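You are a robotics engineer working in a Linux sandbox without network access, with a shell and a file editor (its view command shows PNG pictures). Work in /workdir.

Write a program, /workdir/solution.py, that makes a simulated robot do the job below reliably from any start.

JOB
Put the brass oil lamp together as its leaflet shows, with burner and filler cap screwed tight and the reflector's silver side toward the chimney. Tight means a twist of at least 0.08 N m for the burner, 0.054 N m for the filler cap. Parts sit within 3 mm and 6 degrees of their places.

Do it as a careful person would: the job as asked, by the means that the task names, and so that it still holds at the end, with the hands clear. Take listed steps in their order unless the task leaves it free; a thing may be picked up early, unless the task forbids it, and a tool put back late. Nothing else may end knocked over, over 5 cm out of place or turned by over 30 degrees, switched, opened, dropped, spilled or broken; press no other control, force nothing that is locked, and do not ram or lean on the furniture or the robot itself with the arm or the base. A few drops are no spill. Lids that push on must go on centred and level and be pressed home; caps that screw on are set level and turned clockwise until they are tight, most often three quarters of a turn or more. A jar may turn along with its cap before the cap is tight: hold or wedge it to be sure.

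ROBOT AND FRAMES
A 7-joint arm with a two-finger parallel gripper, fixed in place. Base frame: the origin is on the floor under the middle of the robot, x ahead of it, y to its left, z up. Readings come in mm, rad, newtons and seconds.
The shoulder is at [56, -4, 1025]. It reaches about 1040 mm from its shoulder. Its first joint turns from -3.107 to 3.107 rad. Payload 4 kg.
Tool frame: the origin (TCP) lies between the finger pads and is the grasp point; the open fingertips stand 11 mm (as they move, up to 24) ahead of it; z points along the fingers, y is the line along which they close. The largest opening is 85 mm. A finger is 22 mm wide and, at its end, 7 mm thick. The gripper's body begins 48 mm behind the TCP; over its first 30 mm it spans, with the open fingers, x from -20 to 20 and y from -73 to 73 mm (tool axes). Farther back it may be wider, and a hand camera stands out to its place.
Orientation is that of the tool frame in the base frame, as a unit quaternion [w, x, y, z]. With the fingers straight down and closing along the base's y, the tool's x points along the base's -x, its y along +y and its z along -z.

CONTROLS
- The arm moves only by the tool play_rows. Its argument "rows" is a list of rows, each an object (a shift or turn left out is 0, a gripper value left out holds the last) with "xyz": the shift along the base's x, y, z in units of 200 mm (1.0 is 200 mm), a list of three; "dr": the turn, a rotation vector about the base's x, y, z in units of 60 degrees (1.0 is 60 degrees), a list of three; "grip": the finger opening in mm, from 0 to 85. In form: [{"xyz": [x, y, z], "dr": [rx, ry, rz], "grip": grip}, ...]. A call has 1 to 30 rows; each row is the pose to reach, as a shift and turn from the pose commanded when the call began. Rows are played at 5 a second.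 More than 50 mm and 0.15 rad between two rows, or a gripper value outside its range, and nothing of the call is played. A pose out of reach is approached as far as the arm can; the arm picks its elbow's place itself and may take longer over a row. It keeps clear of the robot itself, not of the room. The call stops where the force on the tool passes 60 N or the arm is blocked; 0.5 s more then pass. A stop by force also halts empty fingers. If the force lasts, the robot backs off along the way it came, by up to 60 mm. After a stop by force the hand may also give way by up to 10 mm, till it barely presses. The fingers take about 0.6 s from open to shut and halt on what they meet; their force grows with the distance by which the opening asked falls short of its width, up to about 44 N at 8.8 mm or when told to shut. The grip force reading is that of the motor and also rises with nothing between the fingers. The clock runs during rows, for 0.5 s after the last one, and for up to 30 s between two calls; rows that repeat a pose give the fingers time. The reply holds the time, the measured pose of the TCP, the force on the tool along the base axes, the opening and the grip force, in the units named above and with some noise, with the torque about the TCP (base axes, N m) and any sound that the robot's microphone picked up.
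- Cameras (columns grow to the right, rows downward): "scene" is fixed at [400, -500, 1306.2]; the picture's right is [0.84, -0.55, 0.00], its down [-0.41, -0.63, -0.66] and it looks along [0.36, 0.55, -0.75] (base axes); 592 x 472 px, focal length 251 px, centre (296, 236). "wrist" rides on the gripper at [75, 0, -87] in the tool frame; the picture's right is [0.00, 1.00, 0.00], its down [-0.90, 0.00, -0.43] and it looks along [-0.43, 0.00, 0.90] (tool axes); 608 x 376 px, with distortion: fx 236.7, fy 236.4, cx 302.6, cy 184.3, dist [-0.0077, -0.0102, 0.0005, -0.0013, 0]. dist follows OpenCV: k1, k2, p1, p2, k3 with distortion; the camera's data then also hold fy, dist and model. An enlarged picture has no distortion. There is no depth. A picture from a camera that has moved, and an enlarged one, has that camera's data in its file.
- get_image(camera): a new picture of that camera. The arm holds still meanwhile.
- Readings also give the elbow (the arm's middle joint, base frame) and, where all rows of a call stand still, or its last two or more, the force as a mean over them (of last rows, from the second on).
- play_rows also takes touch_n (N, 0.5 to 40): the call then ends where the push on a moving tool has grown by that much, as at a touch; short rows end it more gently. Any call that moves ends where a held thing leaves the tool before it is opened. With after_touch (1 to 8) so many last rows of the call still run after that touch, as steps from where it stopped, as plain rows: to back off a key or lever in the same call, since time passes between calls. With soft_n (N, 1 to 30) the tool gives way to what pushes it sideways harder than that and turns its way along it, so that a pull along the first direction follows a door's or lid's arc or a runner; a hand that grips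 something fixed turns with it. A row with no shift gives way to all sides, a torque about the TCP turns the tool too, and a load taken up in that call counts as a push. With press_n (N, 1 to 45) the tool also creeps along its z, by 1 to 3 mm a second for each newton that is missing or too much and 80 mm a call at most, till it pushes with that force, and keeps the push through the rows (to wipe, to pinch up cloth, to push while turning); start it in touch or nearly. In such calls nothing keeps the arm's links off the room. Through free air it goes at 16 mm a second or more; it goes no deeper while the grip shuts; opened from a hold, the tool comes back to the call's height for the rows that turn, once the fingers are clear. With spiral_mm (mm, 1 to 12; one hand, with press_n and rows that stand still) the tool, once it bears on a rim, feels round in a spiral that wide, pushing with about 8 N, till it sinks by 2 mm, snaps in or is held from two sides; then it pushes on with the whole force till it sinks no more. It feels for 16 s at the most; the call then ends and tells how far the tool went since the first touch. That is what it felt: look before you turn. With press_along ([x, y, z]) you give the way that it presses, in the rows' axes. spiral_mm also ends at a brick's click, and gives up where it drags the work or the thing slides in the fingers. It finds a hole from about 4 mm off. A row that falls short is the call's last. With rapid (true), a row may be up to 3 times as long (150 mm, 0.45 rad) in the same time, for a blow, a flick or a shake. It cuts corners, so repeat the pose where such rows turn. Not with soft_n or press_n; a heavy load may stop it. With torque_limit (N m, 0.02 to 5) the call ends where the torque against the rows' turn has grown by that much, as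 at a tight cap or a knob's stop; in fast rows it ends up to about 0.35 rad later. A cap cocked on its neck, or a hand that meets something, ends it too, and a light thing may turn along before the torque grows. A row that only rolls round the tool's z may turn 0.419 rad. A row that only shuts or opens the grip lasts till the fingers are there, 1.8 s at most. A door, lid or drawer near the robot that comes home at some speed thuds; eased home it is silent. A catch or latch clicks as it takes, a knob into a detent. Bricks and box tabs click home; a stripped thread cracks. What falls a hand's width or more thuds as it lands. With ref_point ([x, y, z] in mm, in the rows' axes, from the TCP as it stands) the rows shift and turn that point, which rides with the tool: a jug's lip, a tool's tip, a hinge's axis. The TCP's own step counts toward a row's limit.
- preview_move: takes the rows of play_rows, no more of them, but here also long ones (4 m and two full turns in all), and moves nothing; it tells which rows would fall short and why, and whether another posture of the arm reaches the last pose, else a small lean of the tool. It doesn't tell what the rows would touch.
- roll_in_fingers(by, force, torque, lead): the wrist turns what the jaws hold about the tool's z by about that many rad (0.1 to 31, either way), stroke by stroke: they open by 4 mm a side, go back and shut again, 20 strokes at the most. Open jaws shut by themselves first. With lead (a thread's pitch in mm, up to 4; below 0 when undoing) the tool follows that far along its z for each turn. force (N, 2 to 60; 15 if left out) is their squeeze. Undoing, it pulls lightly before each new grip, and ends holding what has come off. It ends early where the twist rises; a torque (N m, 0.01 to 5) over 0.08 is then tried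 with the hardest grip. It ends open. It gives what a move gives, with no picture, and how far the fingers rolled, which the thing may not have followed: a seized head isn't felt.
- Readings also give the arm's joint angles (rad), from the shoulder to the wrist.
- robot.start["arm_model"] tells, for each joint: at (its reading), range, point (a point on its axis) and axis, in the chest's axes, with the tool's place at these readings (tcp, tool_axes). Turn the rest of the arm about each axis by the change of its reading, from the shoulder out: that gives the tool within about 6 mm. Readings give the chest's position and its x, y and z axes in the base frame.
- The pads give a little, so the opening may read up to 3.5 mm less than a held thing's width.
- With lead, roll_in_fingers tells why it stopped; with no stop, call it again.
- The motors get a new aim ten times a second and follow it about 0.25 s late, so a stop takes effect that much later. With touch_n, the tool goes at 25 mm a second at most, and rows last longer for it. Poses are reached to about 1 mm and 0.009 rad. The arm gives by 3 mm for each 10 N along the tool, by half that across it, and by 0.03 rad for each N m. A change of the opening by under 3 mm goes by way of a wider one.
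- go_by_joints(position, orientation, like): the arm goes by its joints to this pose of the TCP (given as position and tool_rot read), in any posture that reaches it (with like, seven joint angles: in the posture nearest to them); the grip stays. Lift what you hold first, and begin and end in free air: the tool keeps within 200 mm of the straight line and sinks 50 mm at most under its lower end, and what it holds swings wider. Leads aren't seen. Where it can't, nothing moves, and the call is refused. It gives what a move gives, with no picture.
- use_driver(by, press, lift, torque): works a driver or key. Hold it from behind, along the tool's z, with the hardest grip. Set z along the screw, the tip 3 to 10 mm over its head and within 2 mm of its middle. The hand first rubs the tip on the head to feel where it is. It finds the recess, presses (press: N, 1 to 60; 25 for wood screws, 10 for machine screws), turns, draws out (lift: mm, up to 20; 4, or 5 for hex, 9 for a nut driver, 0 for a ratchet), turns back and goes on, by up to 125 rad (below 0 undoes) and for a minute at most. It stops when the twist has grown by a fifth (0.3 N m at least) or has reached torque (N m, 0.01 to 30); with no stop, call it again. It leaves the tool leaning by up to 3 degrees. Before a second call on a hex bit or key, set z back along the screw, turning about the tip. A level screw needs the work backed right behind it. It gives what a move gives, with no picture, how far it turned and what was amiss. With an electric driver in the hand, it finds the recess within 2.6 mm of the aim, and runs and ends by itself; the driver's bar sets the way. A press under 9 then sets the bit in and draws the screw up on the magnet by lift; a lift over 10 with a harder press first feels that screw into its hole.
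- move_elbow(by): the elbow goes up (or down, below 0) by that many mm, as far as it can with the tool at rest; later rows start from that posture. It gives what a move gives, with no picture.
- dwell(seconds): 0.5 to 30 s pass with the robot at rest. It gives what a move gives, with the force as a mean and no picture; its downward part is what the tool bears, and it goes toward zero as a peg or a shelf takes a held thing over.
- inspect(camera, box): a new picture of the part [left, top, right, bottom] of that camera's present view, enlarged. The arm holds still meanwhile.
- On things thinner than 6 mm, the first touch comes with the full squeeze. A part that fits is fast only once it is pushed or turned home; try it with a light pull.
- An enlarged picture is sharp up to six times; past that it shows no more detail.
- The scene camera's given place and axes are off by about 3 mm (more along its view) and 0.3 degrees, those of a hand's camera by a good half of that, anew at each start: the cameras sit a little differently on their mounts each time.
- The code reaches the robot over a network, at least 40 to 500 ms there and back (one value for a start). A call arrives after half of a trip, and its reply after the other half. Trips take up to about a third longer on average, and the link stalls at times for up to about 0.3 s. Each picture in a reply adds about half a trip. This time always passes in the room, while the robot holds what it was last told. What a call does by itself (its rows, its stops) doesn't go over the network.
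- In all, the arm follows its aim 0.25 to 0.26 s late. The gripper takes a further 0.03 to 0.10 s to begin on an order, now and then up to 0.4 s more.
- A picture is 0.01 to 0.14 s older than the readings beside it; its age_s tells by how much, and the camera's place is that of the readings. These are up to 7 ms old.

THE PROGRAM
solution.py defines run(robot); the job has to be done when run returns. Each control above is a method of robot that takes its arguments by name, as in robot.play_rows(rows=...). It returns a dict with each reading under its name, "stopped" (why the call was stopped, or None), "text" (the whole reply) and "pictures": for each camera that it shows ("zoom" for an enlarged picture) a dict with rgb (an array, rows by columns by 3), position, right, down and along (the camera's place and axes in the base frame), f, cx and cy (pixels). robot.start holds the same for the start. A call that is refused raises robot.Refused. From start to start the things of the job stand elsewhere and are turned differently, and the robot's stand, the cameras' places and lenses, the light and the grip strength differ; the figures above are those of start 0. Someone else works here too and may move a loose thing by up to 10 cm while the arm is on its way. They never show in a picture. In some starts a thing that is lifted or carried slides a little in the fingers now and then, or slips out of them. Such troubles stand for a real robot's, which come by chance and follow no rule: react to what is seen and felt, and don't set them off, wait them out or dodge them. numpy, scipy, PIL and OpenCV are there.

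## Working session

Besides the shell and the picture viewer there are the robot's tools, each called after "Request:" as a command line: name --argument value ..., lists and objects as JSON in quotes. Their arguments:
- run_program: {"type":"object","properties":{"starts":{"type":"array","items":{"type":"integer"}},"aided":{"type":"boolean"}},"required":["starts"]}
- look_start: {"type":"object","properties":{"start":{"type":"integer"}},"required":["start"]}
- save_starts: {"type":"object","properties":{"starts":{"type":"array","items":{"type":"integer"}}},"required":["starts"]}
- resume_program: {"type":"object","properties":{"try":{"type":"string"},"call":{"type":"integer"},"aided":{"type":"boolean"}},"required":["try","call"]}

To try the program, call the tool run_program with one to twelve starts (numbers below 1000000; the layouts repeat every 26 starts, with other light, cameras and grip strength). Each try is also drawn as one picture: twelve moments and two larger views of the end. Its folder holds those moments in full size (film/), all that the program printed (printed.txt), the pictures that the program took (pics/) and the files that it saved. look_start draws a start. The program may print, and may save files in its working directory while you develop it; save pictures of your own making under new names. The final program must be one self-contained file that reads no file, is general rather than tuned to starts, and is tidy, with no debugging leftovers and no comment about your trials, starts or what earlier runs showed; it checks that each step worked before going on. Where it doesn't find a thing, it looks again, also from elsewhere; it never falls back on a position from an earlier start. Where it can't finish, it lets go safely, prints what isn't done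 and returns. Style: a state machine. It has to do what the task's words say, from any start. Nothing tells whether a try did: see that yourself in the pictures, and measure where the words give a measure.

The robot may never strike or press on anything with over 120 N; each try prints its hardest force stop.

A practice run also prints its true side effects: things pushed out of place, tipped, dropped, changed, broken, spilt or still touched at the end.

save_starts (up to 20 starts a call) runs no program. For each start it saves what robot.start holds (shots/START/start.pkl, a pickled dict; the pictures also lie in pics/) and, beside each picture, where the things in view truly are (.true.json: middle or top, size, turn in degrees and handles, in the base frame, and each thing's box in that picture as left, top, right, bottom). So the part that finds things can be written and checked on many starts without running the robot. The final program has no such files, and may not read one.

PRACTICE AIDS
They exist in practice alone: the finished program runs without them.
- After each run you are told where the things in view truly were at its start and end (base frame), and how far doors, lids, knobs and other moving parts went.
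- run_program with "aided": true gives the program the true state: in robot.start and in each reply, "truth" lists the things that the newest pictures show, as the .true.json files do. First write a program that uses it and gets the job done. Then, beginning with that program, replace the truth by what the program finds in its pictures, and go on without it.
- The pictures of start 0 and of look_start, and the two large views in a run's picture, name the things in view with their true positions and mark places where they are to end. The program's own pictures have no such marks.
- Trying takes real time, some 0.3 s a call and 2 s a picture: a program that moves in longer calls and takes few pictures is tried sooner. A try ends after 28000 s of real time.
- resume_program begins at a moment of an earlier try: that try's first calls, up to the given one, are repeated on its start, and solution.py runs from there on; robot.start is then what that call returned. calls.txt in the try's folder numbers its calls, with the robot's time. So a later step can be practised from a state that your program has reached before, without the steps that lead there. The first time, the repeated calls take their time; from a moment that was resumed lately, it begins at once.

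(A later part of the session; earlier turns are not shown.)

Request:
run_program --starts '[0,1,4,5,8,12,15,18,19,23]' --aided true

```text
start 0: the simulator could not run this start; take another

start 1: the simulator could not run this start; take another

start 4: the program ran to its end; ended at 838 s after 329 calls; force stops 0; side effects: none; picture: runs/033_start4/film.png
truly, at the start (base frame, mm): lamp base middle [678.0, -66.0, 777.0], turned 12.0 degrees; round wick middle [610.0, 118.0, 767.0], turned -68.0 degrees; flame dome middle [563.0, -25.0, 757.0], turned 86.0 degrees; round reflector middle [657.0, 137.0, 803.0], turned -68.0 degrees; glass chimney middle [593.0, -203.0, 822.0], turned -132.0 degrees; filler cap middle [480.0, -344.0, 747.0], turned 77.0 degrees; burner middle [493.0, -175.0, 762.0], turned 89.0 degrees; lamp parts block middle [605.0, 116.0, 751.0], turned -68.0 degrees
truly, at the end (base frame, mm): lamp base middle [678.0, -66.0, 777.0], turned 11.0 degrees; round wick middle [610.0, 118.0, 767.0], turned -68.0 degrees; flame dome middle [563.0, -25.0, 757.0], turned 86.0 degrees; round reflector middle [657.0, 137.0, 803.0], turned -68.0 degrees; glass chimney middle [593.0, -203.0, 822.0], turned -132.0 degrees; filler cap middle [641.0, -86.0, 803.0], turned -180.0 degrees; burner middle [572.0, -75.0, 761.0], turned 136.0 degrees; lamp parts block middle [605.0, 116.0, 751.0], turned -68.0 degrees
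truly, parts that move: brown mailer left inner wall turns from 90 (shut) to 0 (open) degrees: -0 at the start, -0 to -0 on the way, -0 at the end; brown mailer left wall top turns from 90 (shut) to 0 (open) degrees: -0 at the start, -0 to -0 on the way, -0 at the end; brown mailer left outer wall turns from 90 (shut) to 0 (open) degrees: -0 at the start, -0 to -0 on the way, -0 at the end; brown mailer left back ear turns from 90 (shut) to 0 (open) degrees: 0 at the start, 0 to 0 on the way, 0 at the end; brown mailer left front ear turns from 90 (shut) to 0 (open) degrees: -0 at the start, -0 to -0 on the way, -0 at the end; brown mailer left lid wing turns from 90 (shut) to 0 (open) degrees: 0 at the start, 0 to 0 on the way, 0 at the end; brown mailer front wall turns from 90 (shut) to 0 (open) degrees: 0 at the start, 0 to 0 on the way, 0 at the end
DROP cap from [ 480. -344.  910.] now ([479.0, -343.0, 747.0], 0)
RECOVER cap the cap slipped out of the fingers
DROP burner from [551. -88. 885.] now ([572.0, -75.0, 761.0], 60)
RECOVER burner the burner slipped out of the fingers
RECOVER burner there is no way to grasp the burner
RECOVER burner there is no way to grasp the burner
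Not done: burner, wick, dome, reflector, chimney (there is no way to grasp the burner).
real 8425 s, cpu 1944 calls 329

start 5: the program ran to its end; ended at 899 s after 337 calls; force stops 0; side effects: oil lamp burner on the floor; picture: runs/033_start5/film.png
truly, at the start (base frame, mm): lamp base middle [535.0, 57.0, 777.0], turned 126.0 degrees; round wick middle [521.0, 211.0, 767.0], turned -83.0 degrees; flame dome middle [534.0, -190.0, 757.0], turned -2.0 degrees; round reflector middle [571.0, 217.0, 803.0], turned -83.0 degrees; glass chimney middle [648.0, -125.0, 822.0], turned 131.0 degrees; filler cap middle [528.0, -65.0, 747.0], turned -64.0 degrees; burner middle [441.0, -136.0, 762.0], turned 93.0 degrees; lamp parts block middle [516.0, 210.0, 751.0], turned -83.0 degrees; oil lamp leaflet middle [845.0, -11.0, 873.0], turned -101.0 degrees
truly, at the end (base frame, mm): lamp base middle [535.0, 57.0, 777.0], turned 126.0 degrees; round wick middle [521.0, 211.0, 767.0], turned -83.0 degrees; flame dome middle [534.0, -190.0, 757.0], turned -2.0 degrees; round reflector middle [571.0, 217.0, 803.0], turned -83.0 degrees; glass chimney middle [648.0, -125.0, 822.0], turned 131.0 degrees; filler cap middle [528.0, -65.0, 747.0], turned -64.0 degrees; burner middle [286.0, -164.0, 21.0], turned -20.0 degrees; brown mailer left inner wall middle [530.0, -394.0, 741.0], turned to -0.0 degrees (shut 90.0, open 0.0); brown mailer left wall top middle [530.0, -420.0, 741.0], turned to -0.0 degrees (shut 90.0, open 0.0); painted rose tin middle [640.0, -295.0, 751.0], turned 0.0 degrees; brown mailer left outer wall middle [530.0, -448.0, 741.0], turned to -0.0 degrees (shut 90.0, open 0.0); brown mailer left front ear middle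 [461.0, -455.0, 741.0], turned to -0.0 degrees (shut 90.0, open 0.0); brown mailer left back ear middle [599.0, -455.0, 741.0], turned to 0.0 degrees (shut 90.0, open 0.0); brown mailer left lid wing middle [670.0, -466.0, 741.0], turned to 0.0 degrees (shut 90.0, open 0.0); brown mailer middle [530.0, -550.0, 741.0], turned -90.0 degrees; brown mailer front wall middle [460.0, -550.0, 741.0], turned to 0.0 degrees (shut 90.0, open 0.0)
truly, parts that move: brown mailer left inner wall turns from 90 (shut) to 0 (open) degrees: -0 at the start, -0 to -0 on the way, -0 at the end; brown mailer left wall top turns from 90 (shut) to 0 (open) degrees: -0 at the start, -0 to -0 on the way, -0 at the end; brown mailer left back ear turns from 90 (shut) to 0 (open) degrees: 0 at the start, 0 to 0 on the way, 0 at the end; brown mailer left outer wall turns from 90 (shut) to 0 (open) degrees: -0 at the start, -0 to -0 on the way, -0 at the end; brown mailer left lid wing turns from 90 (shut) to 0 (open) degrees: 0 at the start, 0 to 0 on the way, 0 at the end; brown mailer left front ear turns from 90 (shut) to 0 (open) degrees: -0 at the start, -0 to -0 on the way, -0 at the end; brown mailer back wall turns from 90 (shut) to 0 (open) degrees: -0 at the start, -0 to -0 on the way, -0 at the end; brown mailer front wall turns from 90 (shut) to 0 (open) degrees: 0 at the start, 0 to 0 on the way, 0 at the end
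RECOVER cap there is no clear way
RECOVER cap there is no clear way
GAVE UP cap there is no clear way
DROP burner from [ 440. -135.  825.] now ([286.0, -164.0, 21.0], 60)
RECOVER burner the burner slipped out of the fingers
RECOVER burner there is no clear way
RECOVER burner there is no clear way
Not done: burner, wick, dome, reflector, chimney (there is no clear way).
real 4473 s, cpu 819 calls 337

start 8: the simulator could not run this start; take another

start 12: the simulator could not run this start; take another

start 15: the simulator could not run this start; take another

start 18: the program ran to its end; ended at 817 s after 328 calls; force stops 0; side effects: none; picture: runs/033_start18/film.png
truly, at the start (base frame, mm): lamp base middle [674.0, -108.0, 777.0], turned 49.0 degrees; round wick middle [623.0, 79.0, 767.0], turned -85.0 degrees; flame dome middle [720.0, -293.0, 757.0], turned -122.0 degrees; round reflector middle [673.0, 84.0, 803.0], turned -85.0 degrees; glass chimney middle [501.0, -439.0, 822.0], turned 150.0 degrees; filler cap middle [591.0, -313.0, 747.0], turned 105.0 degrees; burner middle [744.0, 58.0, 762.0], turned -75.0 degrees; lamp parts block middle [618.0, 79.0, 751.0], turned -85.0 degrees; oil lamp leaflet middle [935.0, -168.0, 873.0], turned -83.0 degrees
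truly, at the end (base frame, mm): lamp base middle [675.0, -108.0, 777.0], turned 49.0 degrees; round wick middle [623.0, 79.0, 767.0], turned -85.0 degrees; flame dome middle [720.0, -293.0, 757.0], turned -122.0 degrees; round reflector middle [673.0, 84.0, 803.0], turned -85.0 degrees; glass chimney middle [501.0, -439.0, 822.0], turned 150.0 degrees; filler cap middle [657.0, -146.0, 803.0], turned -106.0 degrees; burner middle [746.0, 76.0, 761.0], turned -63.0 degrees; lamp parts block middle [618.0, 79.0, 751.0], turned -85.0 degrees; blender jug middle [910.0, 385.0, 1153.0], turned 90.0 degrees; blender middle [910.0, 360.0, 975.0], turned 90.0 degrees
truly, parts that move: brown mailer left inner wall turns from 90 (shut) to 0 (open) degrees: -0 at the start, -0 to -0 on the way, -0 at the end; brown mailer left wall top turns from 90 (shut) to 0 (open) degrees: -0 at the start, -0 to -0 on the way, -0 at the end; brown mailer left outer wall turns from 90 (shut) to 0 (open) degrees: -0 at the start, -0 to -0 on the way, -0 at the end; brown mailer left back ear turns from 90 (shut) to 0 (open) degrees: 0 at the start, 0 to 0 on the way, 0 at the end; brown mailer left front ear turns from 90 (shut) to 0 (open) degrees: -0 at the start, -0 to -0 on the way, -0 at the end; brown mailer left lid wing turns from 90 (shut) to 0 (open) degrees: 0 at the start, 0 to 0 on the way, 0 at the end; blender speed dial turns from 0 (shut) to 120 (open) degrees: 0 at the start, 0 to 0 on the way, 0 at the end
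DROP cap from [ 592. -314.  855.] now ([591.0, -313.0, 747.0], 0)
RECOVER cap the cap slipped out of the fingers
DROP burner from [744.  59. 813.] now ([743.0, 37.0, 771.0], 6)
RECOVER burner the burner slipped out of the fingers
RECOVER burner there is no way to grasp the burner
RECOVER burner there is no way to grasp the burner
Not done: burner, wick, dome, reflector, chimney (there is no way to grasp the burner).
real 8657 s, cpu 1958 calls 328

start 19: the simulator could not run this start; take another

start 23: the program ran to its end; ended at 925 s after 331 calls; force stops 0; side effects: none; picture: runs/033_start23/film.png
truly, at the start (base frame, mm): lamp base middle [588.0, -58.0, 777.0], turned 10.0 degrees; round wick middle [615.0, 104.0, 767.0], turned -67.0 degrees; flame dome middle [428.0, -249.0, 757.0], turned -13.0 degrees; round reflector middle [661.0, 124.0, 803.0], turned -67.0 degrees; glass chimney middle [445.0, -27.0, 822.0], turned -61.0 degrees; filler cap middle [686.0, -164.0, 747.0], turned -43.0 degrees; burner middle [469.0, -144.0, 762.0], turned -162.0 degrees; lamp parts block middle [610.0, 102.0, 751.0], turned -67.0 degrees
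truly, at the end (base frame, mm): lamp base middle [588.0, -58.0, 777.0], turned 10.0 degrees; round wick middle [615.0, 104.0, 767.0], turned -67.0 degrees; flame dome middle [428.0, -249.0, 757.0], turned -13.0 degrees; round reflector middle [661.0, 124.0, 803.0], turned -67.0 degrees; glass chimney middle [444.0, -27.0, 822.0], turned -61.0 degrees; filler cap middle [550.0, -76.0, 803.0], turned 28.0 degrees; burner middle [498.0, -48.0, 762.0], turned 177.0 degrees; painted rose tin middle [640.0, -345.0, 751.0], turned 0.0 degrees; brown mailer left inner wall middle [530.0, -444.0, 741.0], turned to -0.0 degrees (shut 90.0, open 0.0); brown mailer left wall top middle [530.0, -470.0, 741.0], turned to -0.0 degrees (shut 90.0, open 0.0); brown mailer left outer wall middle [530.0, -498.0, 741.0], turned to -0.0 degrees (shut 90.0, open 0.0); brown mailer left front ear middle [461.0, -505.0, 741.0], turned to -0.0 degrees (shut 90.0, open 0.0); brown mailer left back ear middle [599.0, -505.0, 741.0], turned to 0.0 degrees (shut 90.0, open 0.0); brown mailer left lid wing middle [670.0, -516.0, 741.0], turned to 0.0 degrees (shut 90.0, open 0.0)
truly, parts that move: brown mailer left inner wall turns from 90 (shut) to 0 (open) degrees: -0 at the start, -0 to -0 on the way, -0 at the end; brown mailer left wall top turns from 90 (shut) to 0 (open) degrees: -0 at the start, -0 to -0 on the way, -0 at the end; brown mailer left back ear turns from 90 (shut) to 0 (open) degrees: 0 at the start, 0 to 0 on the way, 0 at the end; brown mailer left outer wall turns from 90 (shut) to 0 (open) degrees: -0 at the start, -0 to -0 on the way, -0 at the end; brown mailer left lid wing turns from 90 (shut) to 0 (open) degrees: 0 at the start, 0 to 0 on the way, 0 at the end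; brown mailer left front ear turns from 90 (shut) to 0 (open) degrees: -0 at the start, -0 to -0 on the way, -0 at the end; brown mailer front wall turns from 90 (shut) to 0 (open) degrees: 0 at the start, 0 to 0 on the way, 0 at the end; brown mailer back wall turns from 90 (shut) to 0 (open) degrees: -0 at the start, -0 to -0 on the way, -0 at the end
DROP cap from [ 688. -164.  811.] now ([687.0, -164.0, 747.0], 0)
RECOVER cap the cap slipped out of the fingers
DROP burner from [ 469. -144.  879.] now ([498.0, -48.0, 762.0], 180)
RECOVER burner the burner slipped out of the fingers
RECOVER burner there is no way to grasp the burner
RECOVER burner there is no way to grasp the burner
Not done: burner, wick, dome, reflector, chimney (there is no way to grasp the burner).
real 8710 s, cpu 1935 calls 331
```

```bash
cd /workdir && ls && ls runs | tail -30 && wc -l src/* && diff -r src keep/src_032 && echo same && cat dev/lg.sh dev/off.py dev/drop.py build.sh
```

```text
__pycache__
build.sh
dev
keep
m.png
m2.png
mont.py
pics
runs
shots
show.sh
solution.py
src
start0
027_start23
027_start24
027_start25
027_start7
028_start20
029_start20
030_start20
031_start20
032_start26
032_start29
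032_start30
032_start31
032_start34
032_start35
032_start36
032_start37
032_start38
032_start39
032_start40
032_start41
033_start0
033_start1
033_start12
033_start15
033_start18
033_start19
033_start23
033_start4
033_start5
033_start8
  151 src/p1_geom.py
  139 src/p2_plan.py
  185 src/p3_arm.py
  277 src/p4_sight.py
  209 src/p5_find.py
  186 src/p6_eyes.py
  195 src/p7_grasp.py
  337 src/p8_job.py
 1679 total
same
#!/bin/bash
# lg.sh run from to [maxlines]
sed -n "/$2/,/$3/p" /workdir/runs/$1/log.txt | grep -v "^[0-9]* inspect" | sed "s/ q\[[^]]*\]//; s/play_rows //; s/'//g; s/the force on the tool changed.*/touch/; s/ t[0-9.]* p/ p/; s/ gap.* gf[0-9.]*//; s/press_along: .0, 0, -1., //" | cut -c1-170 | head -${4:-60}
from d6 import *
import types,time,re,pickle
def make(run,mount=None):
    fs,M=setup(run); s=int(run.split('start')[1])%26
    st=pickle.load(open(f'/workdir/shots/{s}/start.pkl','rb')); w=World(); rb=types.SimpleNamespace(start=st); arm=Arm(rb,w); e=Eyes(rb,arm,w); e.mount[:]=M
    return fs,w,arm,e,Planner(arm,w)
def calibrated(run):
    fs,w,arm,e,pl=make(run)
    sv=[P(f,e.mount) for f in fs[:8]]; w.map=TableMap(sv,740.); w.poses={k:tpose(fs[8]['truth'],k) for k in SOLIDS if k in fs[8]['truth']}
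    w.put('base',e.calibrate([P(f,e.mount) for f in fs[8:12]]+sv))
    return fs,w,arm,e,pl
def state(run,call):
    """world from the truth at the last picture before `call`, arm at that picture"""
    fs,w,arm,e,pl=calibrated(run); f=[f for f in fs if f['call']<=call][-1]
    w.poses={k:shifted(tpose(f['truth'],k),(w.table-740)*UP) for k in SOLIDS if k in f['truth']}; w.map.mark_clutter(w.solids())
    arm.tool=tool_of(f); arm.reply=dict(arm.reply); arm.reply['joint angles']=list(arm.reach.joints(arm.tool)); arm.gap=arm.opening=f['gap']
    return fs,w,arm,e,pl,f
def why(arm,goal,n=4):
    s=arm.coordinates(arm.tool,near=arm.roll); en=arm.coordinates(goal); w=arm.world
    low=w.table+215 if np.linalg.norm((en-s)[:2])>70 and not arm.held else 0
    for r in itertools.islice(arm.routes(s,en,low),n):
        print(np.array(r).round(1).tolist())
        for a,b in zip(r,r[1:]):
            bad=[arm.reach.joints(t).round(2) for t in arm.leg(a,b,40,False) if not arm.reach.allows(t,-.1)]
            print('   room',round(w.clearance(arm.leg(a,b,14,False),arm.points(),(arm.held,),True,True),1),bad[:1])
def snap(run,call):
    """job restored from a snapshot, and the frames"""
    import zlib
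    fs,M=setup(run); s=int(run.split('start')[1])%26
    st=pickle.load(open(f'/workdir/shots/{s}/start.pkl','rb')); job=Job(types.SimpleNamespace(start=st))
    n=max(k for k in (int(p[-7:-4]) for p in glob.glob(run+'/snap*.bin')) if k<=call)
    d=pickle.loads(zlib.decompress(open(f'{run}/snap{n:03d}.bin','rb').read())); vars(job).update(d['job']); vars(job.world).update(d['world']); vars(job.arm).update(d['arm']); job.eyes.mount[:]=d['mount']
    m=job.world.map=TableMap.__new__(TableMap); vars(m).update(d['map']); m.room=m.room.astype(float)
    m.points=np.stack(np.meshgrid(*[np.arange(a,b,m.CELL) for a,b in zip(m.LOW,m.HIGH)],[job.world.table],indexing='ij'),-1)[:,:,0]
    return fs,job,job.world,job.eyes
def at(job,f):
    p=P(f,job.eyes.mount); job.arm.tool=p.tool; job.arm.gap=f['gap']
    if job.arm.held: job.world.put(job.arm.held,p.tool@job.arm.in_hand)
    return p


# ---- practice only: lets each listed part fall once during its first carry
def _drops(parts):
    import os
    rng=np.random.default_rng(int.from_bytes(os.urandom(4),'little')); todo={p:int(rng.integers(2)) for p in parts}
    follow=Arm.follow
    def _follow(self,tools):
        n=self.held
        if n in todo and LOG.tag.startswith('CARRY') and len(tools)>2:
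            if todo[n]: todo[n]-=1; return follow(self,tools)
            del todo[n]; k=int(rng.integers(1,len(tools))); follow(self,tools[:k])
            self.held=None; z=self.place[2]; self.set_opening(min(85.0,self.gap+8)); self.robot.dwell(seconds=2); self.set_opening(0.0); self.held=n
            t=LOG.truth.get(n); print('DROP',n,'from',np.round(self.place),'now',t and (t['centre'],t['tilt']))
            return follow(self,tools[k:])
        return follow(self,tools)
    Arm.follow=_follow
    finish=Job.finish
    def _finish(self):
        if self.part not in self.world.on_lamp and self.part in ('cap','wick','dome','reflector') and not self.arm.held:
            print('GAVE UP',self.part,self.trouble); ORDER.remove(self.part); self.steps=0; return State.NEXT
        return finish(self)
    Job.finish=_finish
#!/bin/bash
cd /workdir
if [ "$1" = final ]; then cat src/p[1-9]*.py > solution.py; else cat src/p[1-9]*.py dev/log.py dev/log2.py > solution.py; fi
python -m py_compile solution.py && wc -l solution.py
```

```bash
cd /workdir && ls runs/033_start5 | head -50; cat runs/033_start5/printed.txt | head -40; head -c 9000 runs/033_start5/log.txt
```

```text
calls.txt
film
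film.png
log.txt
pics
printed.txt
snap020.bin
snap022.bin
snap042.bin
snap044.bin
snap065.bin
snap067.bin
snap087.bin
snap089.bin
snap109.bin
snap111.bin
snap131.bin
snap133.bin
snap155.bin
snap157.bin
snap162.bin
snap172.bin
snap177.bin
snap179.bin
snap199.bin
snap201.bin
snap221.bin
snap223.bin
snap244.bin
snap246.bin
snap266.bin
snap268.bin
snap289.bin
snap291.bin
snap311.bin
snap313.bin
snap333.bin
snap335.bin
solution.py
v004.json
v006.json
v008.json
v011.json
v014.json
v016.json
v018.json
v020.json
v027.json
v029.json
v031.json
RECOVER cap there is no clear way
RECOVER cap there is no clear way
GAVE UP cap there is no clear way
DROP burner from [ 440. -135.  825.] now ([286.0, -164.0, 21.0], 60)
RECOVER burner the burner slipped out of the fingers
RECOVER burner there is no clear way
RECOVER burner there is no clear way
Not done: burner, wick, dome, reflector, chimney (there is no clear way).
real 4473 s, cpu 819 calls 337
## STATE SURVEY cap @0
1 play_rows {'n': 2, 'g': 85.0, 'd': [0.0, 0.0, 0.0]} t1.0 p[490.4, 142.1, 1059.1] F[1.3, -1.5, 1.0] Tz-0.01 gap85.1 gf0.0 q[-0.2, 0.5, -0.8, 1.4, 0.3, 1.4, 2.5] 
2 go_by_joints {'position': [600.0728199522392, 160.0, 1116.553024730162], 'orientation': [np.float64(-3.622829597983757e-18), np.float64(0.9914448613738104), np.float64(2.751812281858752e-17), np.float64(0.1305261922200516)], 'like': [0.33495213079286307, 0.4228092855546022, 0.0, 1.1260578005897746, 0.08739303873161594, 1.34570400679821, -0.34388804803854484]} t10.2 p[599.8, 160.6, 1116.5] F[-0.7, -0.5, -0.7] Tz-0.02 gap85.1 gf0.1 q[0.3, 0.4, -0.0, 1.1, 0.1, 1.4, -0.4] 
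3 play_rows {'n': 2, 'g': 85.0, 'd': [0.3, -0.6, 0.1]} t11.2 p[600.5, 159.0, 1116.6] F[0.4, 0.9, 0.1] Tz0.05 gap85.1 gf0.1 q[0.3, 0.4, -0.0, 1.1, 0.1, 1.3, -0.3] 
4 inspect {} tNone pNone FNone TzNone gapNone gfNone q[] 
5 play_rows {'n': 9, 'g': 85.0, 'd': [-0.4, -169.0, -0.0]} t14.0 p[600.6, -9.8, 1117.5] F[-0.2, 0.4, 0.1] Tz-0.01 gap85.1 gf0.1 q[-0.0, 0.4, 0.0, 1.2, -0.0, 1.3, 0.0] 
6 inspect {} tNone pNone FNone TzNone gapNone gfNone q[] 
7 play_rows {'n': 9, 'g': 85.0, 'd': [-0.5, -170.2, -0.9]} t16.7 p[600.5, -179.4, 1115.4] F[0.5, -0.9, -0.2] Tz-0.03 gap85.1 gf0.1 q[-0.4, 0.4, 0.0, 1.1, -0.1, 1.4, 0.4] 
8 inspect {} tNone pNone FNone TzNone gapNone gfNone q[] 
9 play_rows {'n': 2, 'g': 85.0, 'd': [0.0, 0.0, 1.2]} t18.0 p[600.4, -179.2, 1117.3] F[0.6, 0.2, 0.0] Tz-0.01 gap85.1 gf0.1 q[-0.4, 0.4, 0.0, 1.1, -0.1, 1.4, 0.4] 
10 play_rows {'n': 9, 'g': 85.0, 'd': [-0.3, -170.8, -0.7]} t20.5 p[599.7, -351.0, 1115.7] F[0.4, 0.7, 0.9] Tz-0.03 gap85.1 gf0.1 q[-0.6, 0.7, 0.1, 0.7, -0.2, 1.6, 0.7] 
11 inspect {} tNone pNone FNone TzNone gapNone gfNone q[] 
12 play_rows {'n': 2, 'g': 85.0, 'd': [0.0, 0.0, 17.3]} t21.8 p[599.6, -351.2, 1133.7] F[-0.4, 0.9, -0.3] Tz0.0 gap85.1 gf0.1 q[-0.6, 0.7, 0.1, 0.5, -0.2, 1.7, 0.6] 
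13 play_rows {'n': 9, 'g': 85.0, 'd': [-114.6, 1.2, -0.7]} t24.2 p[484.5, -349.9, 1132.9] F[-0.5, -0.4, -0.9] Tz0.03 gap85.1 gf0.1 q[-0.7, 0.6, 0.1, 0.7, -0.1, 1.8, 0.7] 
14 inspect {} tNone pNone FNone TzNone gapNone gfNone q[] 
15 play_rows {'n': 9, 'g': 85.0, 'd': [0.5, 169.9, 0.1]} t26.9 p[485.3, -179.3, 1132.7] F[-0.7, -0.1, 0.4] Tz0.0 gap85.1 gf0.0 q[-0.4, 0.4, 0.1, 1.1, -0.0, 1.6, 0.4] 
16 inspect {} tNone pNone FNone TzNone gapNone gfNone q[] 
17 play_rows {'n': 10, 'g': 85.0, 'd': [-0.3, 169.3, 0.3]} t29.9 p[484.6, -10.5, 1132.9] F[0.7, -0.4, -0.2] Tz0.05 gap85.1 gf0.1 q[-0.1, 0.3, -0.0, 1.3, 0.0, 1.6, 0.0] 
18 inspect {} tNone pNone FNone TzNone gapNone gfNone q[] 
19 play_rows {'n': 10, 'g': 85.0, 'd': [0.4, 170.5, 0.1]} t32.8 p[484.7, 160.6, 1133.2] F[0.4, -0.4, -0.8] Tz0.0 gap85.1 gf0.0 q[0.3, 0.3, -0.1, 1.2, 0.0, 1.6, -0.4] 
20 inspect {} tNone pNone FNone TzNone gapNone gfNone q[] 
## find base True 0.83 [534.6  57.6 740. ] yaw 125 tilt 0 vs truth [-0.4  0.6  0. ]
## find block True 0.82 [515.6 211.5 740. ] yaw 97 tilt 0 vs truth [-0.4  1.5  0. ]
## find reflector True 0.75 [574.3 219.6 745. ] yaw -82 tilt 1 vs truth [-0.2  2.1  0.5]
## find burner True 0.89 [ 438.9 -135.1  740. ] yaw -0 tilt 0 vs truth [-2.1  0.9  0.5]
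## find cap True 0.90 [527.3 -63.3 740. ] yaw -0 tilt 0 vs truth [-0.7  1.7  0.5]
## find wick True 0.77 [520.  212.4 744. ] yaw -83 tilt 0 vs truth [-1.   1.4  0.5]
## find chimney True 0.68 [ 647.2 -124.1  740. ] yaw -0 tilt 0 vs truth [-0.8  0.9  0.5]
## find dome True 0.66 [ 533.8 -188.   740. ] yaw -0 tilt 0 vs truth [-0.2  2.   0. ]
## cpu 49
## STATE GAUGE cap @20
## RECOVER cap there is no clear way
## STATE RECOVER cap @20
21 play_rows {'n': 2, 'g': 85.0, 'd': [0.0, 0.0, 0.0]} t64.1 p[484.7, 160.4, 1133.3] F[0.0, 1.1, -0.4] Tz0.01 gap85.1 gf0.1 q[0.3, 0.3, -0.1, 1.2, 0.0, 1.6, -0.4] 
22 play_rows {'n': 5, 'g': 85.0, 'd': [0.0, 0.0, 25.0]} t65.8 p[485.6, 160.5, 1158.6] F[0.6, 0.2, -0.1] Tz0.0 gap85.1 gf0.1 q[0.3, 0.4, -0.1, 1.1, 0.0, 1.7, -0.4] 
## STATE SURVEY cap @22
23 play_rows {'n': 2, 'g': 85.0, 'd': [0.0, 0.0, 0.0]} t66.8 p[485.6, 160.5, 1158.5] F[-0.6, 0.1, -0.2] Tz-0.02 gap85.1 gf0.0 q[0.3, 0.4, -0.1, 1.1, 0.0, 1.7, -0.4] 
24 play_rows {'n': 6, 'g': 85.0, 'd': [0.0, 0.0, -41.9]} t68.7 p[485.1, 160.5, 1116.7] F[0.5, -0.9, -0.8] Tz0.05 gap85.1 gf0.0 q[0.3, 0.3, -0.1, 1.2, 0.0, 1.6, -0.4] 
25 play_rows {'n': 8, 'g': 85.0, 'd': [92.3, 38.3, -0.1]} t71.0 p[577.7, 198.7, 1116.2] F[-0.4, 0.6, 0.0] Tz0.01 gap85.1 gf0.0 q[0.4, 0.4, -0.1, 1.1, 0.2, 1.4, -0.5] 
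26 go_by_joints {'position': [577.3547452452457, 198.8444214991993, 1116.553024730162], 'orientation': [np.float64(-1.0868488793951272e-17), np.float64(0.9914448613738104), np.float64(8.255436845576257e-17), np.float64(0.1305261922200516)], 'like': [0.426995723244811, 0.40540563057238344, 0.0, 1.1528328127877567, 0.11018971337085039, 1.3454617547723564, -0.438791587116247]} t72.0 p[577.5, 198.7, 1116.4] F[0.6, 0.0, 0.3] Tz0.02 gap85.1 gf0.2 q[0.4, 0.4, -0.0, 1.2, 0.1, 1.3, -0.4] 
27 inspect {} tNone pNone FNone TzNone gapNone gfNone q[] 
28 play_rows {'n': 10, 'g': 85.0, 'd': [-0.1, -169.9, 0.2]} t74.9 p[576.6, 28.8, 1117.0] F[0.8, -1.3, 0.4] Tz-0.02 gap85.1 gf0.1 q[0.1, 0.3, 0.0, 1.3, 0.0, 1.3, -0.1] 
29 inspect {} tNone pNone FNone TzNone gapNone gfNone q[] 
30 play_rows {'n': 10, 'g': 85.0, 'd': [0.8, -170.0, -0.4]} t77.8 p[577.3, -141.1, 1115.6] F[0.0, -0.5, 0.4] Tz0.01 gap85.1 gf0.1 q[-0.2, 0.4, 0.1, 1.2, -0.1, 1.3, 0.3] 
31 inspect {} tNone pNone FNone TzNone gapNone gfNone q[] 
32 play_rows {'n': 9, 'g': 85.0, 'd': [0.1, -170.1, 1.0]} t80.5 p[577.9, -311.1, 1117.4] F[-0.4, -0.6, 0.8] Tz0.03 gap85.1 gf0.0 q[-0.6, 0.6, 0.1, 0.9, -0.2, 1.5, 0.7] 
33 inspect {} tNone pNone FNone TzNone gapNone gfNone q[] 
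34 play_rows {'n': 2, 'g': 85.0, 'd': [0.0, 0.0, 15.6]} t81.9 p[578.4, -310.8, 1133.8] F[0.6, -0.2, 0.2] Tz-0.01 gap85.1 gf0.2 q[-0.6, 0.6, 0.1, 0.8, -0.2, 1.5, 0.6] 
35 play_rows {'n': 9, 'g': 85.0, 'd': [-116.1, -0.4, -0.8]} t84.3 p[462.3, -311.0, 1132.0] F[0.1, 0.1, -0.2] Tz0.01 gap85.1 gf0.1 q[-0.6, 0.5, 0.2, 0.9, -0.1, 1.7, 0.7] 
36 inspect {} tNone pNone FNone TzNone gapNone gfNone q[] 
37 play_rows {'n': 10, 'g': 85.0, 'd': [-0.0, 169.8, 1.0]} t87.2 p[462.5, -141.7, 1133.2] F[-0.3, 0.4, -0.6] Tz-0.02 gap85.1 gf0.0 q[-0.3, 0.3, 0.1, 1.3, -0.0, 1.6, 0.4] 
38 inspect {} tNone pNone FNone TzNone gapNone gfNone q[] 
39 play_rows {'n': 10, 'g': 85.0, 'd': [-0.2, 170.5, -0.2]} t90.2 p[461.8, 29.3, 1132.9] F[0.1, -0.3, -0.1] Tz0.0 gap85.1 gf0.1 q[0.0, 0.2, -0.0, 1.3, 0.0, 1.6, -0.1] 
40 inspect {} tNone pNone FNone TzNone gapNone gfNone q[] 
41 play_rows {'n': 10, 'g': 85.0, 'd': [0.5, 169.5, 0.1]} t93.1 p[462.2, 198.7, 1132.7] F[-0.2, -0.1, 0.0] Tz-0.02 gap85.1 gf0.1 q[0.4, 0.3, -0.1, 1.2, 0.1, 1.6, -0.5] 
42 inspect {} tNone pNone FNone TzNone gapNone gfNone q[] 
## find base True 0.82 [534.5  57.8 740. ] yaw 125 tilt 0 vs truth [-0.5  0.8  0. ]
## find block True 0.84 [515.2 211.8 740. ] yaw 97 tilt 0 vs truth [-0.8  1.8  0. ]
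## find reflector True 0.74 [574.3 219.3 745. ] yaw -83 tilt 1 vs truth [-0.4  1.8  0.5]
## find burner True 0.89 [ 438.8 -135.4  740. ] yaw -0 tilt 0 vs truth [-2.2  0.6  0.5]
## find cap True 0.91 [527.  -63.4 740. ] yaw -0 tilt 0 vs truth [-1.   1.6  0.5]
## find wick True 0.76 [519.8 212.1 744. ] yaw -83 tilt 0 vs truth [-1.2  1.1  0.5]
## find chimney True 0.72 [ 647.  -123.9  740. ] yaw -0 tilt 0 vs truth [-1.   1.1  0.5]
## find dome True 0.65 [ 532.8 -189.1  740. ] yaw -0 tilt 0 vs truth [-1.2  0.9  0. ]
## cpu 52
## STATE GAUGE cap @42
## RECOVER cap there is no clear way
## STATE RECOVER cap @42
43 play_rows {'n': 2, 'g': 85.0, 'd': [0.0, 0.0, 0.0]} t124.4 p[462.2, 198.5, 1132.7] F[-0.6, 0.3, 0.3] Tz-0.02 gap85.1 gf0.1 q[0.4, 0.3, -0.1, 1.2, 0.1, 1.6, -0.5] 
44 play_rows {'n': 5, 'g': 85.0, 'd': [0.0, 0.0, 25.0]} t126.0 p[461.9, 198.2, 1157.9] F[-0.5, -0.2, 0.4] Tz0.01 gap85.1 gf0.0 q[0.4, 0.3, -0.1, 1.1, 0.1, 1.7, -0.5] 
## STATE SURVEY cap @44
45 play_rows {'n': 2, 'g': 85.0, 'd': [0.0, 0.0, 0.0]} t127.1 p[461.9, 198.2, 1157.9] F[-0.2, -0.1, 0.4] Tz0.01 gap85.1 gf0.2 q[0.4, 0.3, -0.1, 1.1, 0.1, 1.7, -0.5] 
46 play_rows {'n': 6, 'g': 85.0, 'd': [0.0, 0.0, -41.3]} t129.0 p[462.1, 198.1, 1116.1] F[0.3, 0.1, -1.0] Tz-0.01 gap85.1 gf0.1 q[0.4, 0.3, -0.1, 1.2, 0.0, 1.6, -0.5] 
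47 play_rows {'n': 10, 'g': 85.0, 'd': [115.9, -77.3, 0.5]} t131.7 p[578.7, 120.7, 1118.2] F[-0.2, 0.5, -0.3] Tz-0.01 gap85.1 gf0.0 q[0.2, 0.3, -0.1, 1.2, 0.1, 1.3, -0.3] 
48 go_by_joints {'position': [578.0110829919078, 120.77909024138853, 1116.553024730162], 'orientation': [np.float64(-1.0868488793951272e-17), np.float64(0.9914448613738104), np.float64(8.255436845576257e-17), np.float64(0.1305261922200516)], 'like': [0.2693314658301928, 0.33890464658854724, 0.0, 1.2516853216828099, 0.07155590636526445, 1.2989011954000667, -0.27981807932035296]} t132.7 p[578.7, 120.6, 1116.4] F[-0.3, 0.3, -0.1] Tz0.0 gap85.1 gf0.1 q[0.2, 0.3, -0.0, 1.2, 0.1, 1.3, -0.3] 
49 play_rows {'n': 2, 'g': 85.0, 'd': [-0.7, 0.2, 0.2]} t133.8 p[577.7, 121.0, 1116.4] F[0.2, 0.4, -0.1] Tz-0.01 gap
```

```bash
cd /workdir && ./build.sh final && cmp solution.py keep/solution_032.py && echo ok && cat src/p1_geom.py src/p2_plan.py
```

```text
1679 solution.py
ok
"""Assembles the oil lamp: filler cap, burner, wick, flame dome, reflector, chimney.

Lengths are in mm, angles in rad, poses are 4 x 4 matrices in the base frame.
A part's own frame has its origin in the middle of its foot and z along its axis.
"""
import copy
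import enum
import itertools
from collections import namedtuple

import cv2
import numpy as np
from scipy import ndimage
from scipy.spatial.transform import Rotation

# ----------------------------------------------------------------------------- geometry

DEG = np.pi / 180
UP = np.array([0.0, 0.0, 1.0])


class Setback(Exception):
    """A step did not go as it should; the state machine decides what follows."""


def rot(x=0.0, y=0.0, z=0.0):
    return Rotation.from_rotvec([x, y, z]).as_matrix()


def turn_of(matrix):
    return Rotation.from_matrix(matrix).as_rotvec()


def pose(place=(0, 0, 0), turn=None):
    out = np.eye(4)
    out[:3, 3] = place
    if turn is not None:
        out[:3, :3] = turn
    return out


def inv(frame):
    return pose(-frame[:3, :3].T @ frame[:3, 3], frame[:3, :3].T)


def apply(frame, points):
    return np.asarray(points, float) @ frame[:3, :3].T + frame[:3, 3]


def shifted(frame, shift):
    return pose(frame[:3, 3] + shift, frame[:3, :3])


def wrap(angle):
    return (angle + np.pi) % (2 * np.pi) - np.pi


def yaw_of(frame):
    return np.arctan2(-frame[0, 1], frame[1, 1])


def tilt_of(frame):
    return np.arccos(np.clip(frame[2, 2], -1, 1))


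def toward(angle):
    return np.array([np.cos(angle), np.sin(angle), 0.0])


def hand_pose(place, heading, lean=0.0):
    """Tool pose with the camera on the side `heading` and the fingers leaning that way."""
    return pose(place, rot(z=heading) @ rot(y=-lean) @ np.diag([1.0, -1.0, -1.0]))


def heading_of(tool):
    return np.arctan2(tool[0, 1], -tool[1, 1])


def lean_of(tool):
    return np.arctan2(tool[:3, 2] @ toward(heading_of(tool)), -tool[2, 2])


def tips_ahead(opening):
    """How far the fingertips stand ahead of the TCP."""
    return float(np.interp(opening, [0, 12, 25, 40, 55, 70, 85], [24.1, 24.3, 23.8, 22.4, 19.9, 16.1, 11]))


# ----------------------------------------------------------------------------- the parts

FILLER = np.array([-40.0, -12.0, 0.0])
SOCKET = np.array([0.0, 47.0, 0.0])
DISC_MIDDLE = np.array([0.0, -4.5, 75.0])

# Where a part's foot is while it stands in the parts block.
IN_BLOCK = {"burner": (0, -60.3, 13), "wick": (0, 5, 4), "reflector": (0, 60.4, 5)}

# Where each part's foot ends, in the frame of the lamp's base.
SEAT = {
    "cap": FILLER + [0, 0, 55.5],
    "burner": np.array([0.0, 0.0, 57.0]),
    "wick": np.array([0.0, 0.0, 68.0]),
    "dome": np.array([0.0, 0.0, 87.0]),
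    "reflector": SOCKET + [0, 0, 57.0],
    "chimney": np.array([0.0, 0.0, 87.0]),
}
ORDER = list(SEAT)
THREADED = ("cap", "burner")
ROUND = ("cap", "burner", "wick", "dome", "chimney")

# How far above its seat a part first meets the lamp, and how far at most when it is home or on its thread.
RIM = {"cap": 10, "burner": 8.5, "wick": 34, "dome": 28, "reflector": 17, "chimney": 34}
HOME = {"cap": 7.0, "burner": 6.5, "wick": 1.6, "dome": 1.6, "reflector": 1.6, "chimney": 1.6}

# A part's width in the fingers, the openings to take it and to let it go, the fingertips' height above its foot.
Grip = namedtuple("Grip", "width wide loose tips")
GRIP = {
    "base": Grip(32.2, 44, 42, 59.5),
    "cap": Grip(24.3, 42, 32, 4),
    "burner": Grip(54, 72, 64, 22),
    "wick": Grip(10.5, 28, 22, 35.5),
    "dome": Grip(36.6, 54, 48, 15.5),
    "reflector": Grip(6, 28, 26, 81),
    "chimney": Grip(36.5, 56, 52, 128),
}


def grip_point(name, higher=0.0):
    """The point of a part that lies between the fingertips."""
    return np.array([0.0, DISC_MIDDLE[1] * (name == "reflector"), GRIP[name].tips + higher])


def drum(radius, bottom, top, at=(0, 0, 0)):
    return pose(np.add(at, [0, 0, (bottom + top) / 2])), np.array([radius, (top - bottom) / 2])


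def brick(width, depth, bottom, top, at=(0, 0, 0)):
    return pose(np.add(at, [0, 0, (bottom + top) / 2])), np.array([width, depth, top - bottom]) / 2


# Solids for keeping clear: a pose and the half sizes of a cylinder (two) or a box (three).
SOLIDS = {
    "base": [drum(60, 0, 50), drum(42, 50, 55), drum(15.7, 50, 66), drum(7.5, 50, 64, FILLER),
             brick(21, 11.4, 50, 74, SOCKET)],
    "cap": [drum(12.4, 0, 15)],
    "burner": [drum(16, 0, 12), drum(20, 12, 24), drum(27, 24, 45)],
    "wick": [drum(5.5, 0, 47)],
    "dome": [drum(18.3, 0, 34)],
    "chimney": [drum(24, 0, 20), drum(29, 20, 70), drum(24, 70, 90), drum(18.3, 90, 165)],
    "reflector": [(pose(DISC_MIDDLE, rot(x=np.pi / 2)), np.array([42.0, 3.0])), brick(16, 3, 0, 75)],
    "block": [brick(80, 180, 0, 22)],
}


# ----------------------------------------------------------------------------- keeping clear

def skin(frame, half, spacing):
    """Points on the surface of a solid."""
    def span(h):
        return np.linspace(-h, h, int(np.ceil(2 * h / spacing)) + 1)

    if len(half) == 3:
        grid = np.stack(np.meshgrid(*map(span, half)), -1).reshape(-1, 3)
        return apply(frame, grid[(np.abs(grid) > half - 1e-6).any(1)])
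    points = []
    for radius in np.arange(half[0], 0, -spacing):
        angles = np.linspace(0, 2 * np.pi, max(6, int(2 * np.pi * radius / spacing)), endpoint=False)
        for z in span(half[1]) if radius == half[0] else (-half[1], half[1]):
            points += [(radius * np.cos(a), radius * np.sin(a), z) for a in angles]
    return apply(frame, points)


def distance_to(frame, half, points):
    """Distance from points to a solid, below zero inside it."""
    local = (points - frame[:3, 3]) @ frame[:3, :3]
    if len(half) == 2:
        local = np.stack([np.hypot(local[..., 0], local[..., 1]), local[..., 2]], -1)
    beyond = np.abs(local) - half
    return np.sqrt((np.maximum(beyond, 0) ** 2).sum(-1)) + np.minimum(beyond.max(-1), 0)


def span_box(x0, x1, y0, y1, z0, z1):
    low, high = np.array([x0, y0, z0], float), np.array([x1, y1, z1], float)
    return pose((low + high) / 2), np.abs(high - low) / 2


def link_box(start, end, width, thickness):
    """A finger link between two (y, z) points of the tool frame."""
    step = np.subtract(end, start)
    middle = np.add(start, end) / 2
    turn = rot(x=np.arctan2(step[1], step[0]))
    return pose([0, *middle], turn), np.array([width, np.hypot(*step) + thickness, thickness]) / 2


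def finger_solids(opening):
    tip, inner = tips_ahead(opening), opening / 2
    knuckle = np.interp(opening, [0, 25, 55, 85], [57, 61, 64, 63]), -np.interp(opening, [0, 25, 55, 85], [63, 69, 78, 87])
    solids = []
    for side in (-1, 1):
        solids += [span_box(-11, 11, side * inner, side * (inner + 7), tip - 38, tip),
                   span_box(-8, 8, side * (inner + 7), side * (inner + 13), tip - 44, tip - 6),
                   link_box((side * (inner + 7), tip - 44), (side * (inner + 26), tip - 51), 30, 13),
                   link_box((side * (inner + 26), tip - 51), (side * knuckle[0], knuckle[1]), 28, 13),
                   link_box((side * (inner + 7), tip - 44), (side * 13, -78), 39, 13)]
    return solids


HAND_BODY = [span_box(-16, 16, -26, 26, -66, -48), span_box(-16, 16, -42, 42, -103, -66),
             drum(38, -150, -103), drum(47, -260, -150), span_box(-56, -33, -15, 15, -121, -82),
             span_box(60, 96, -15, 15, -118, -82), span_box(35, 70, -6, 6, -128, -104),
             span_box(35, 80, -48, 48, -172, -134)]
BODY_POINTS = np.vstack([skin(*solid, 16) for solid in HAND_BODY])
PART_POINTS = {name: np.vstack([skin(*solid, 10) for solid in solids]) for name, solids in SOLIDS.items()}


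def hand_points(*openings):
    return np.vstack([BODY_POINTS] + [skin(*solid, 12) for gap in openings for solid in finger_solids(gap)])


class Reach:
    """What the arm can reach with its elbow up."""

    def __init__(self, start):
        model = start["arm_model"]
        joints = np.array(model["point"]) + start["chest position"]
        self.shoulder = np.array([*joints[0, :2], joints[1, 2]])
        self.upper = np.linalg.norm(joints[3] - joints[1])
        self.fore = np.linalg.norm(joints[5] - joints[3])
        self.hand = np.linalg.norm(np.add(model["tcp"], start["chest position"]) - joints[5])

    def bearing(self, place):
        return np.arctan2(place[1] - self.shoulder[1], place[0] - self.shoulder[0])

    def joints(self, tool):
        wrist = tool[:3, 3] - self.hand * tool[:3, 2] - self.shoulder
        cosine = (wrist @ wrist - self.upper ** 2 - self.fore ** 2) / (2 * self.upper * self.fore)
        elbow = np.arccos(np.clip(cosine, -1, 1))
        swing = np.arctan2(wrist[1], wrist[0])
        lift = (np.arctan2(np.hypot(*wrist[:2]), wrist[2])
                - np.arctan2(self.fore * np.sin(elbow), self.upper + self.fore * np.cos(elbow)))
        rest = (rot(z=swing) @ rot(y=lift + elbow)).T @ tool[:3, :3] @ np.diag([-1.0, -1.0, 1.0])
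        return np.array([swing, lift, 0.0, elbow, -np.arctan2(rest[1, 2], rest[0, 2]),
                         np.arccos(np.clip(rest[2, 2], -1, 1)), -np.arctan2(rest[2, 1], -rest[2, 0])])

    def allows(self, tool, spare=0.0):
        q = self.joints(tool)
        return (q[1] > 0.1 + spare / 2 and 0.3 + spare < q[3] < 2.4 and abs(q[4]) < 2.0
                and 0.15 < q[5] < 1.95 - spare / 2 and abs(q[6]) < 2.85)


class World:
    """The table and the things on it, as last seen."""

    def __init__(self):
        self.table = 740.0
        self.map = None
        self.poses = {}
        self.on_lamp = {}

    def put(self, name, frame):
        self.poses[name] = frame
        if name == "base":
            self.poses.update({part: frame @ own for part, own in self.on_lamp.items()})

    def seat(self, name):
        return self.poses["base"] @ pose(SEAT[name])

    def lamp(self):
        return ("base", *self.on_lamp)

    def solids(self, without=()):
        return [(frame @ own, half) for name, frame in self.poses.items()
                if name not in without for own, half in SOLIDS[name]]

    def clearance(self, tools, points, without=(), table=False, clutter=False):
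        """Least distance from points that ride with the tool to anything else, 60 at most."""
        least, solids = 60.0, self.solids(without)
        for tool in tools:
            cloud = apply(tool, points)
            low, high = cloud.min(0), cloud.max(0)
            if table:
                least = min(least, low[2] - self.table)
            if clutter and self.map:
                least = min(least, self.map.distance(cloud - self.table * UP))
            for frame, half in solids:
                centre, size = frame[:3, 3], np.linalg.norm(half)
                if np.linalg.norm(np.clip(centre, low, high) - centre) < size + least:
                    least = min(least, distance_to(frame, half, cloud).min())
            if least < -5:
                break
        return least
```

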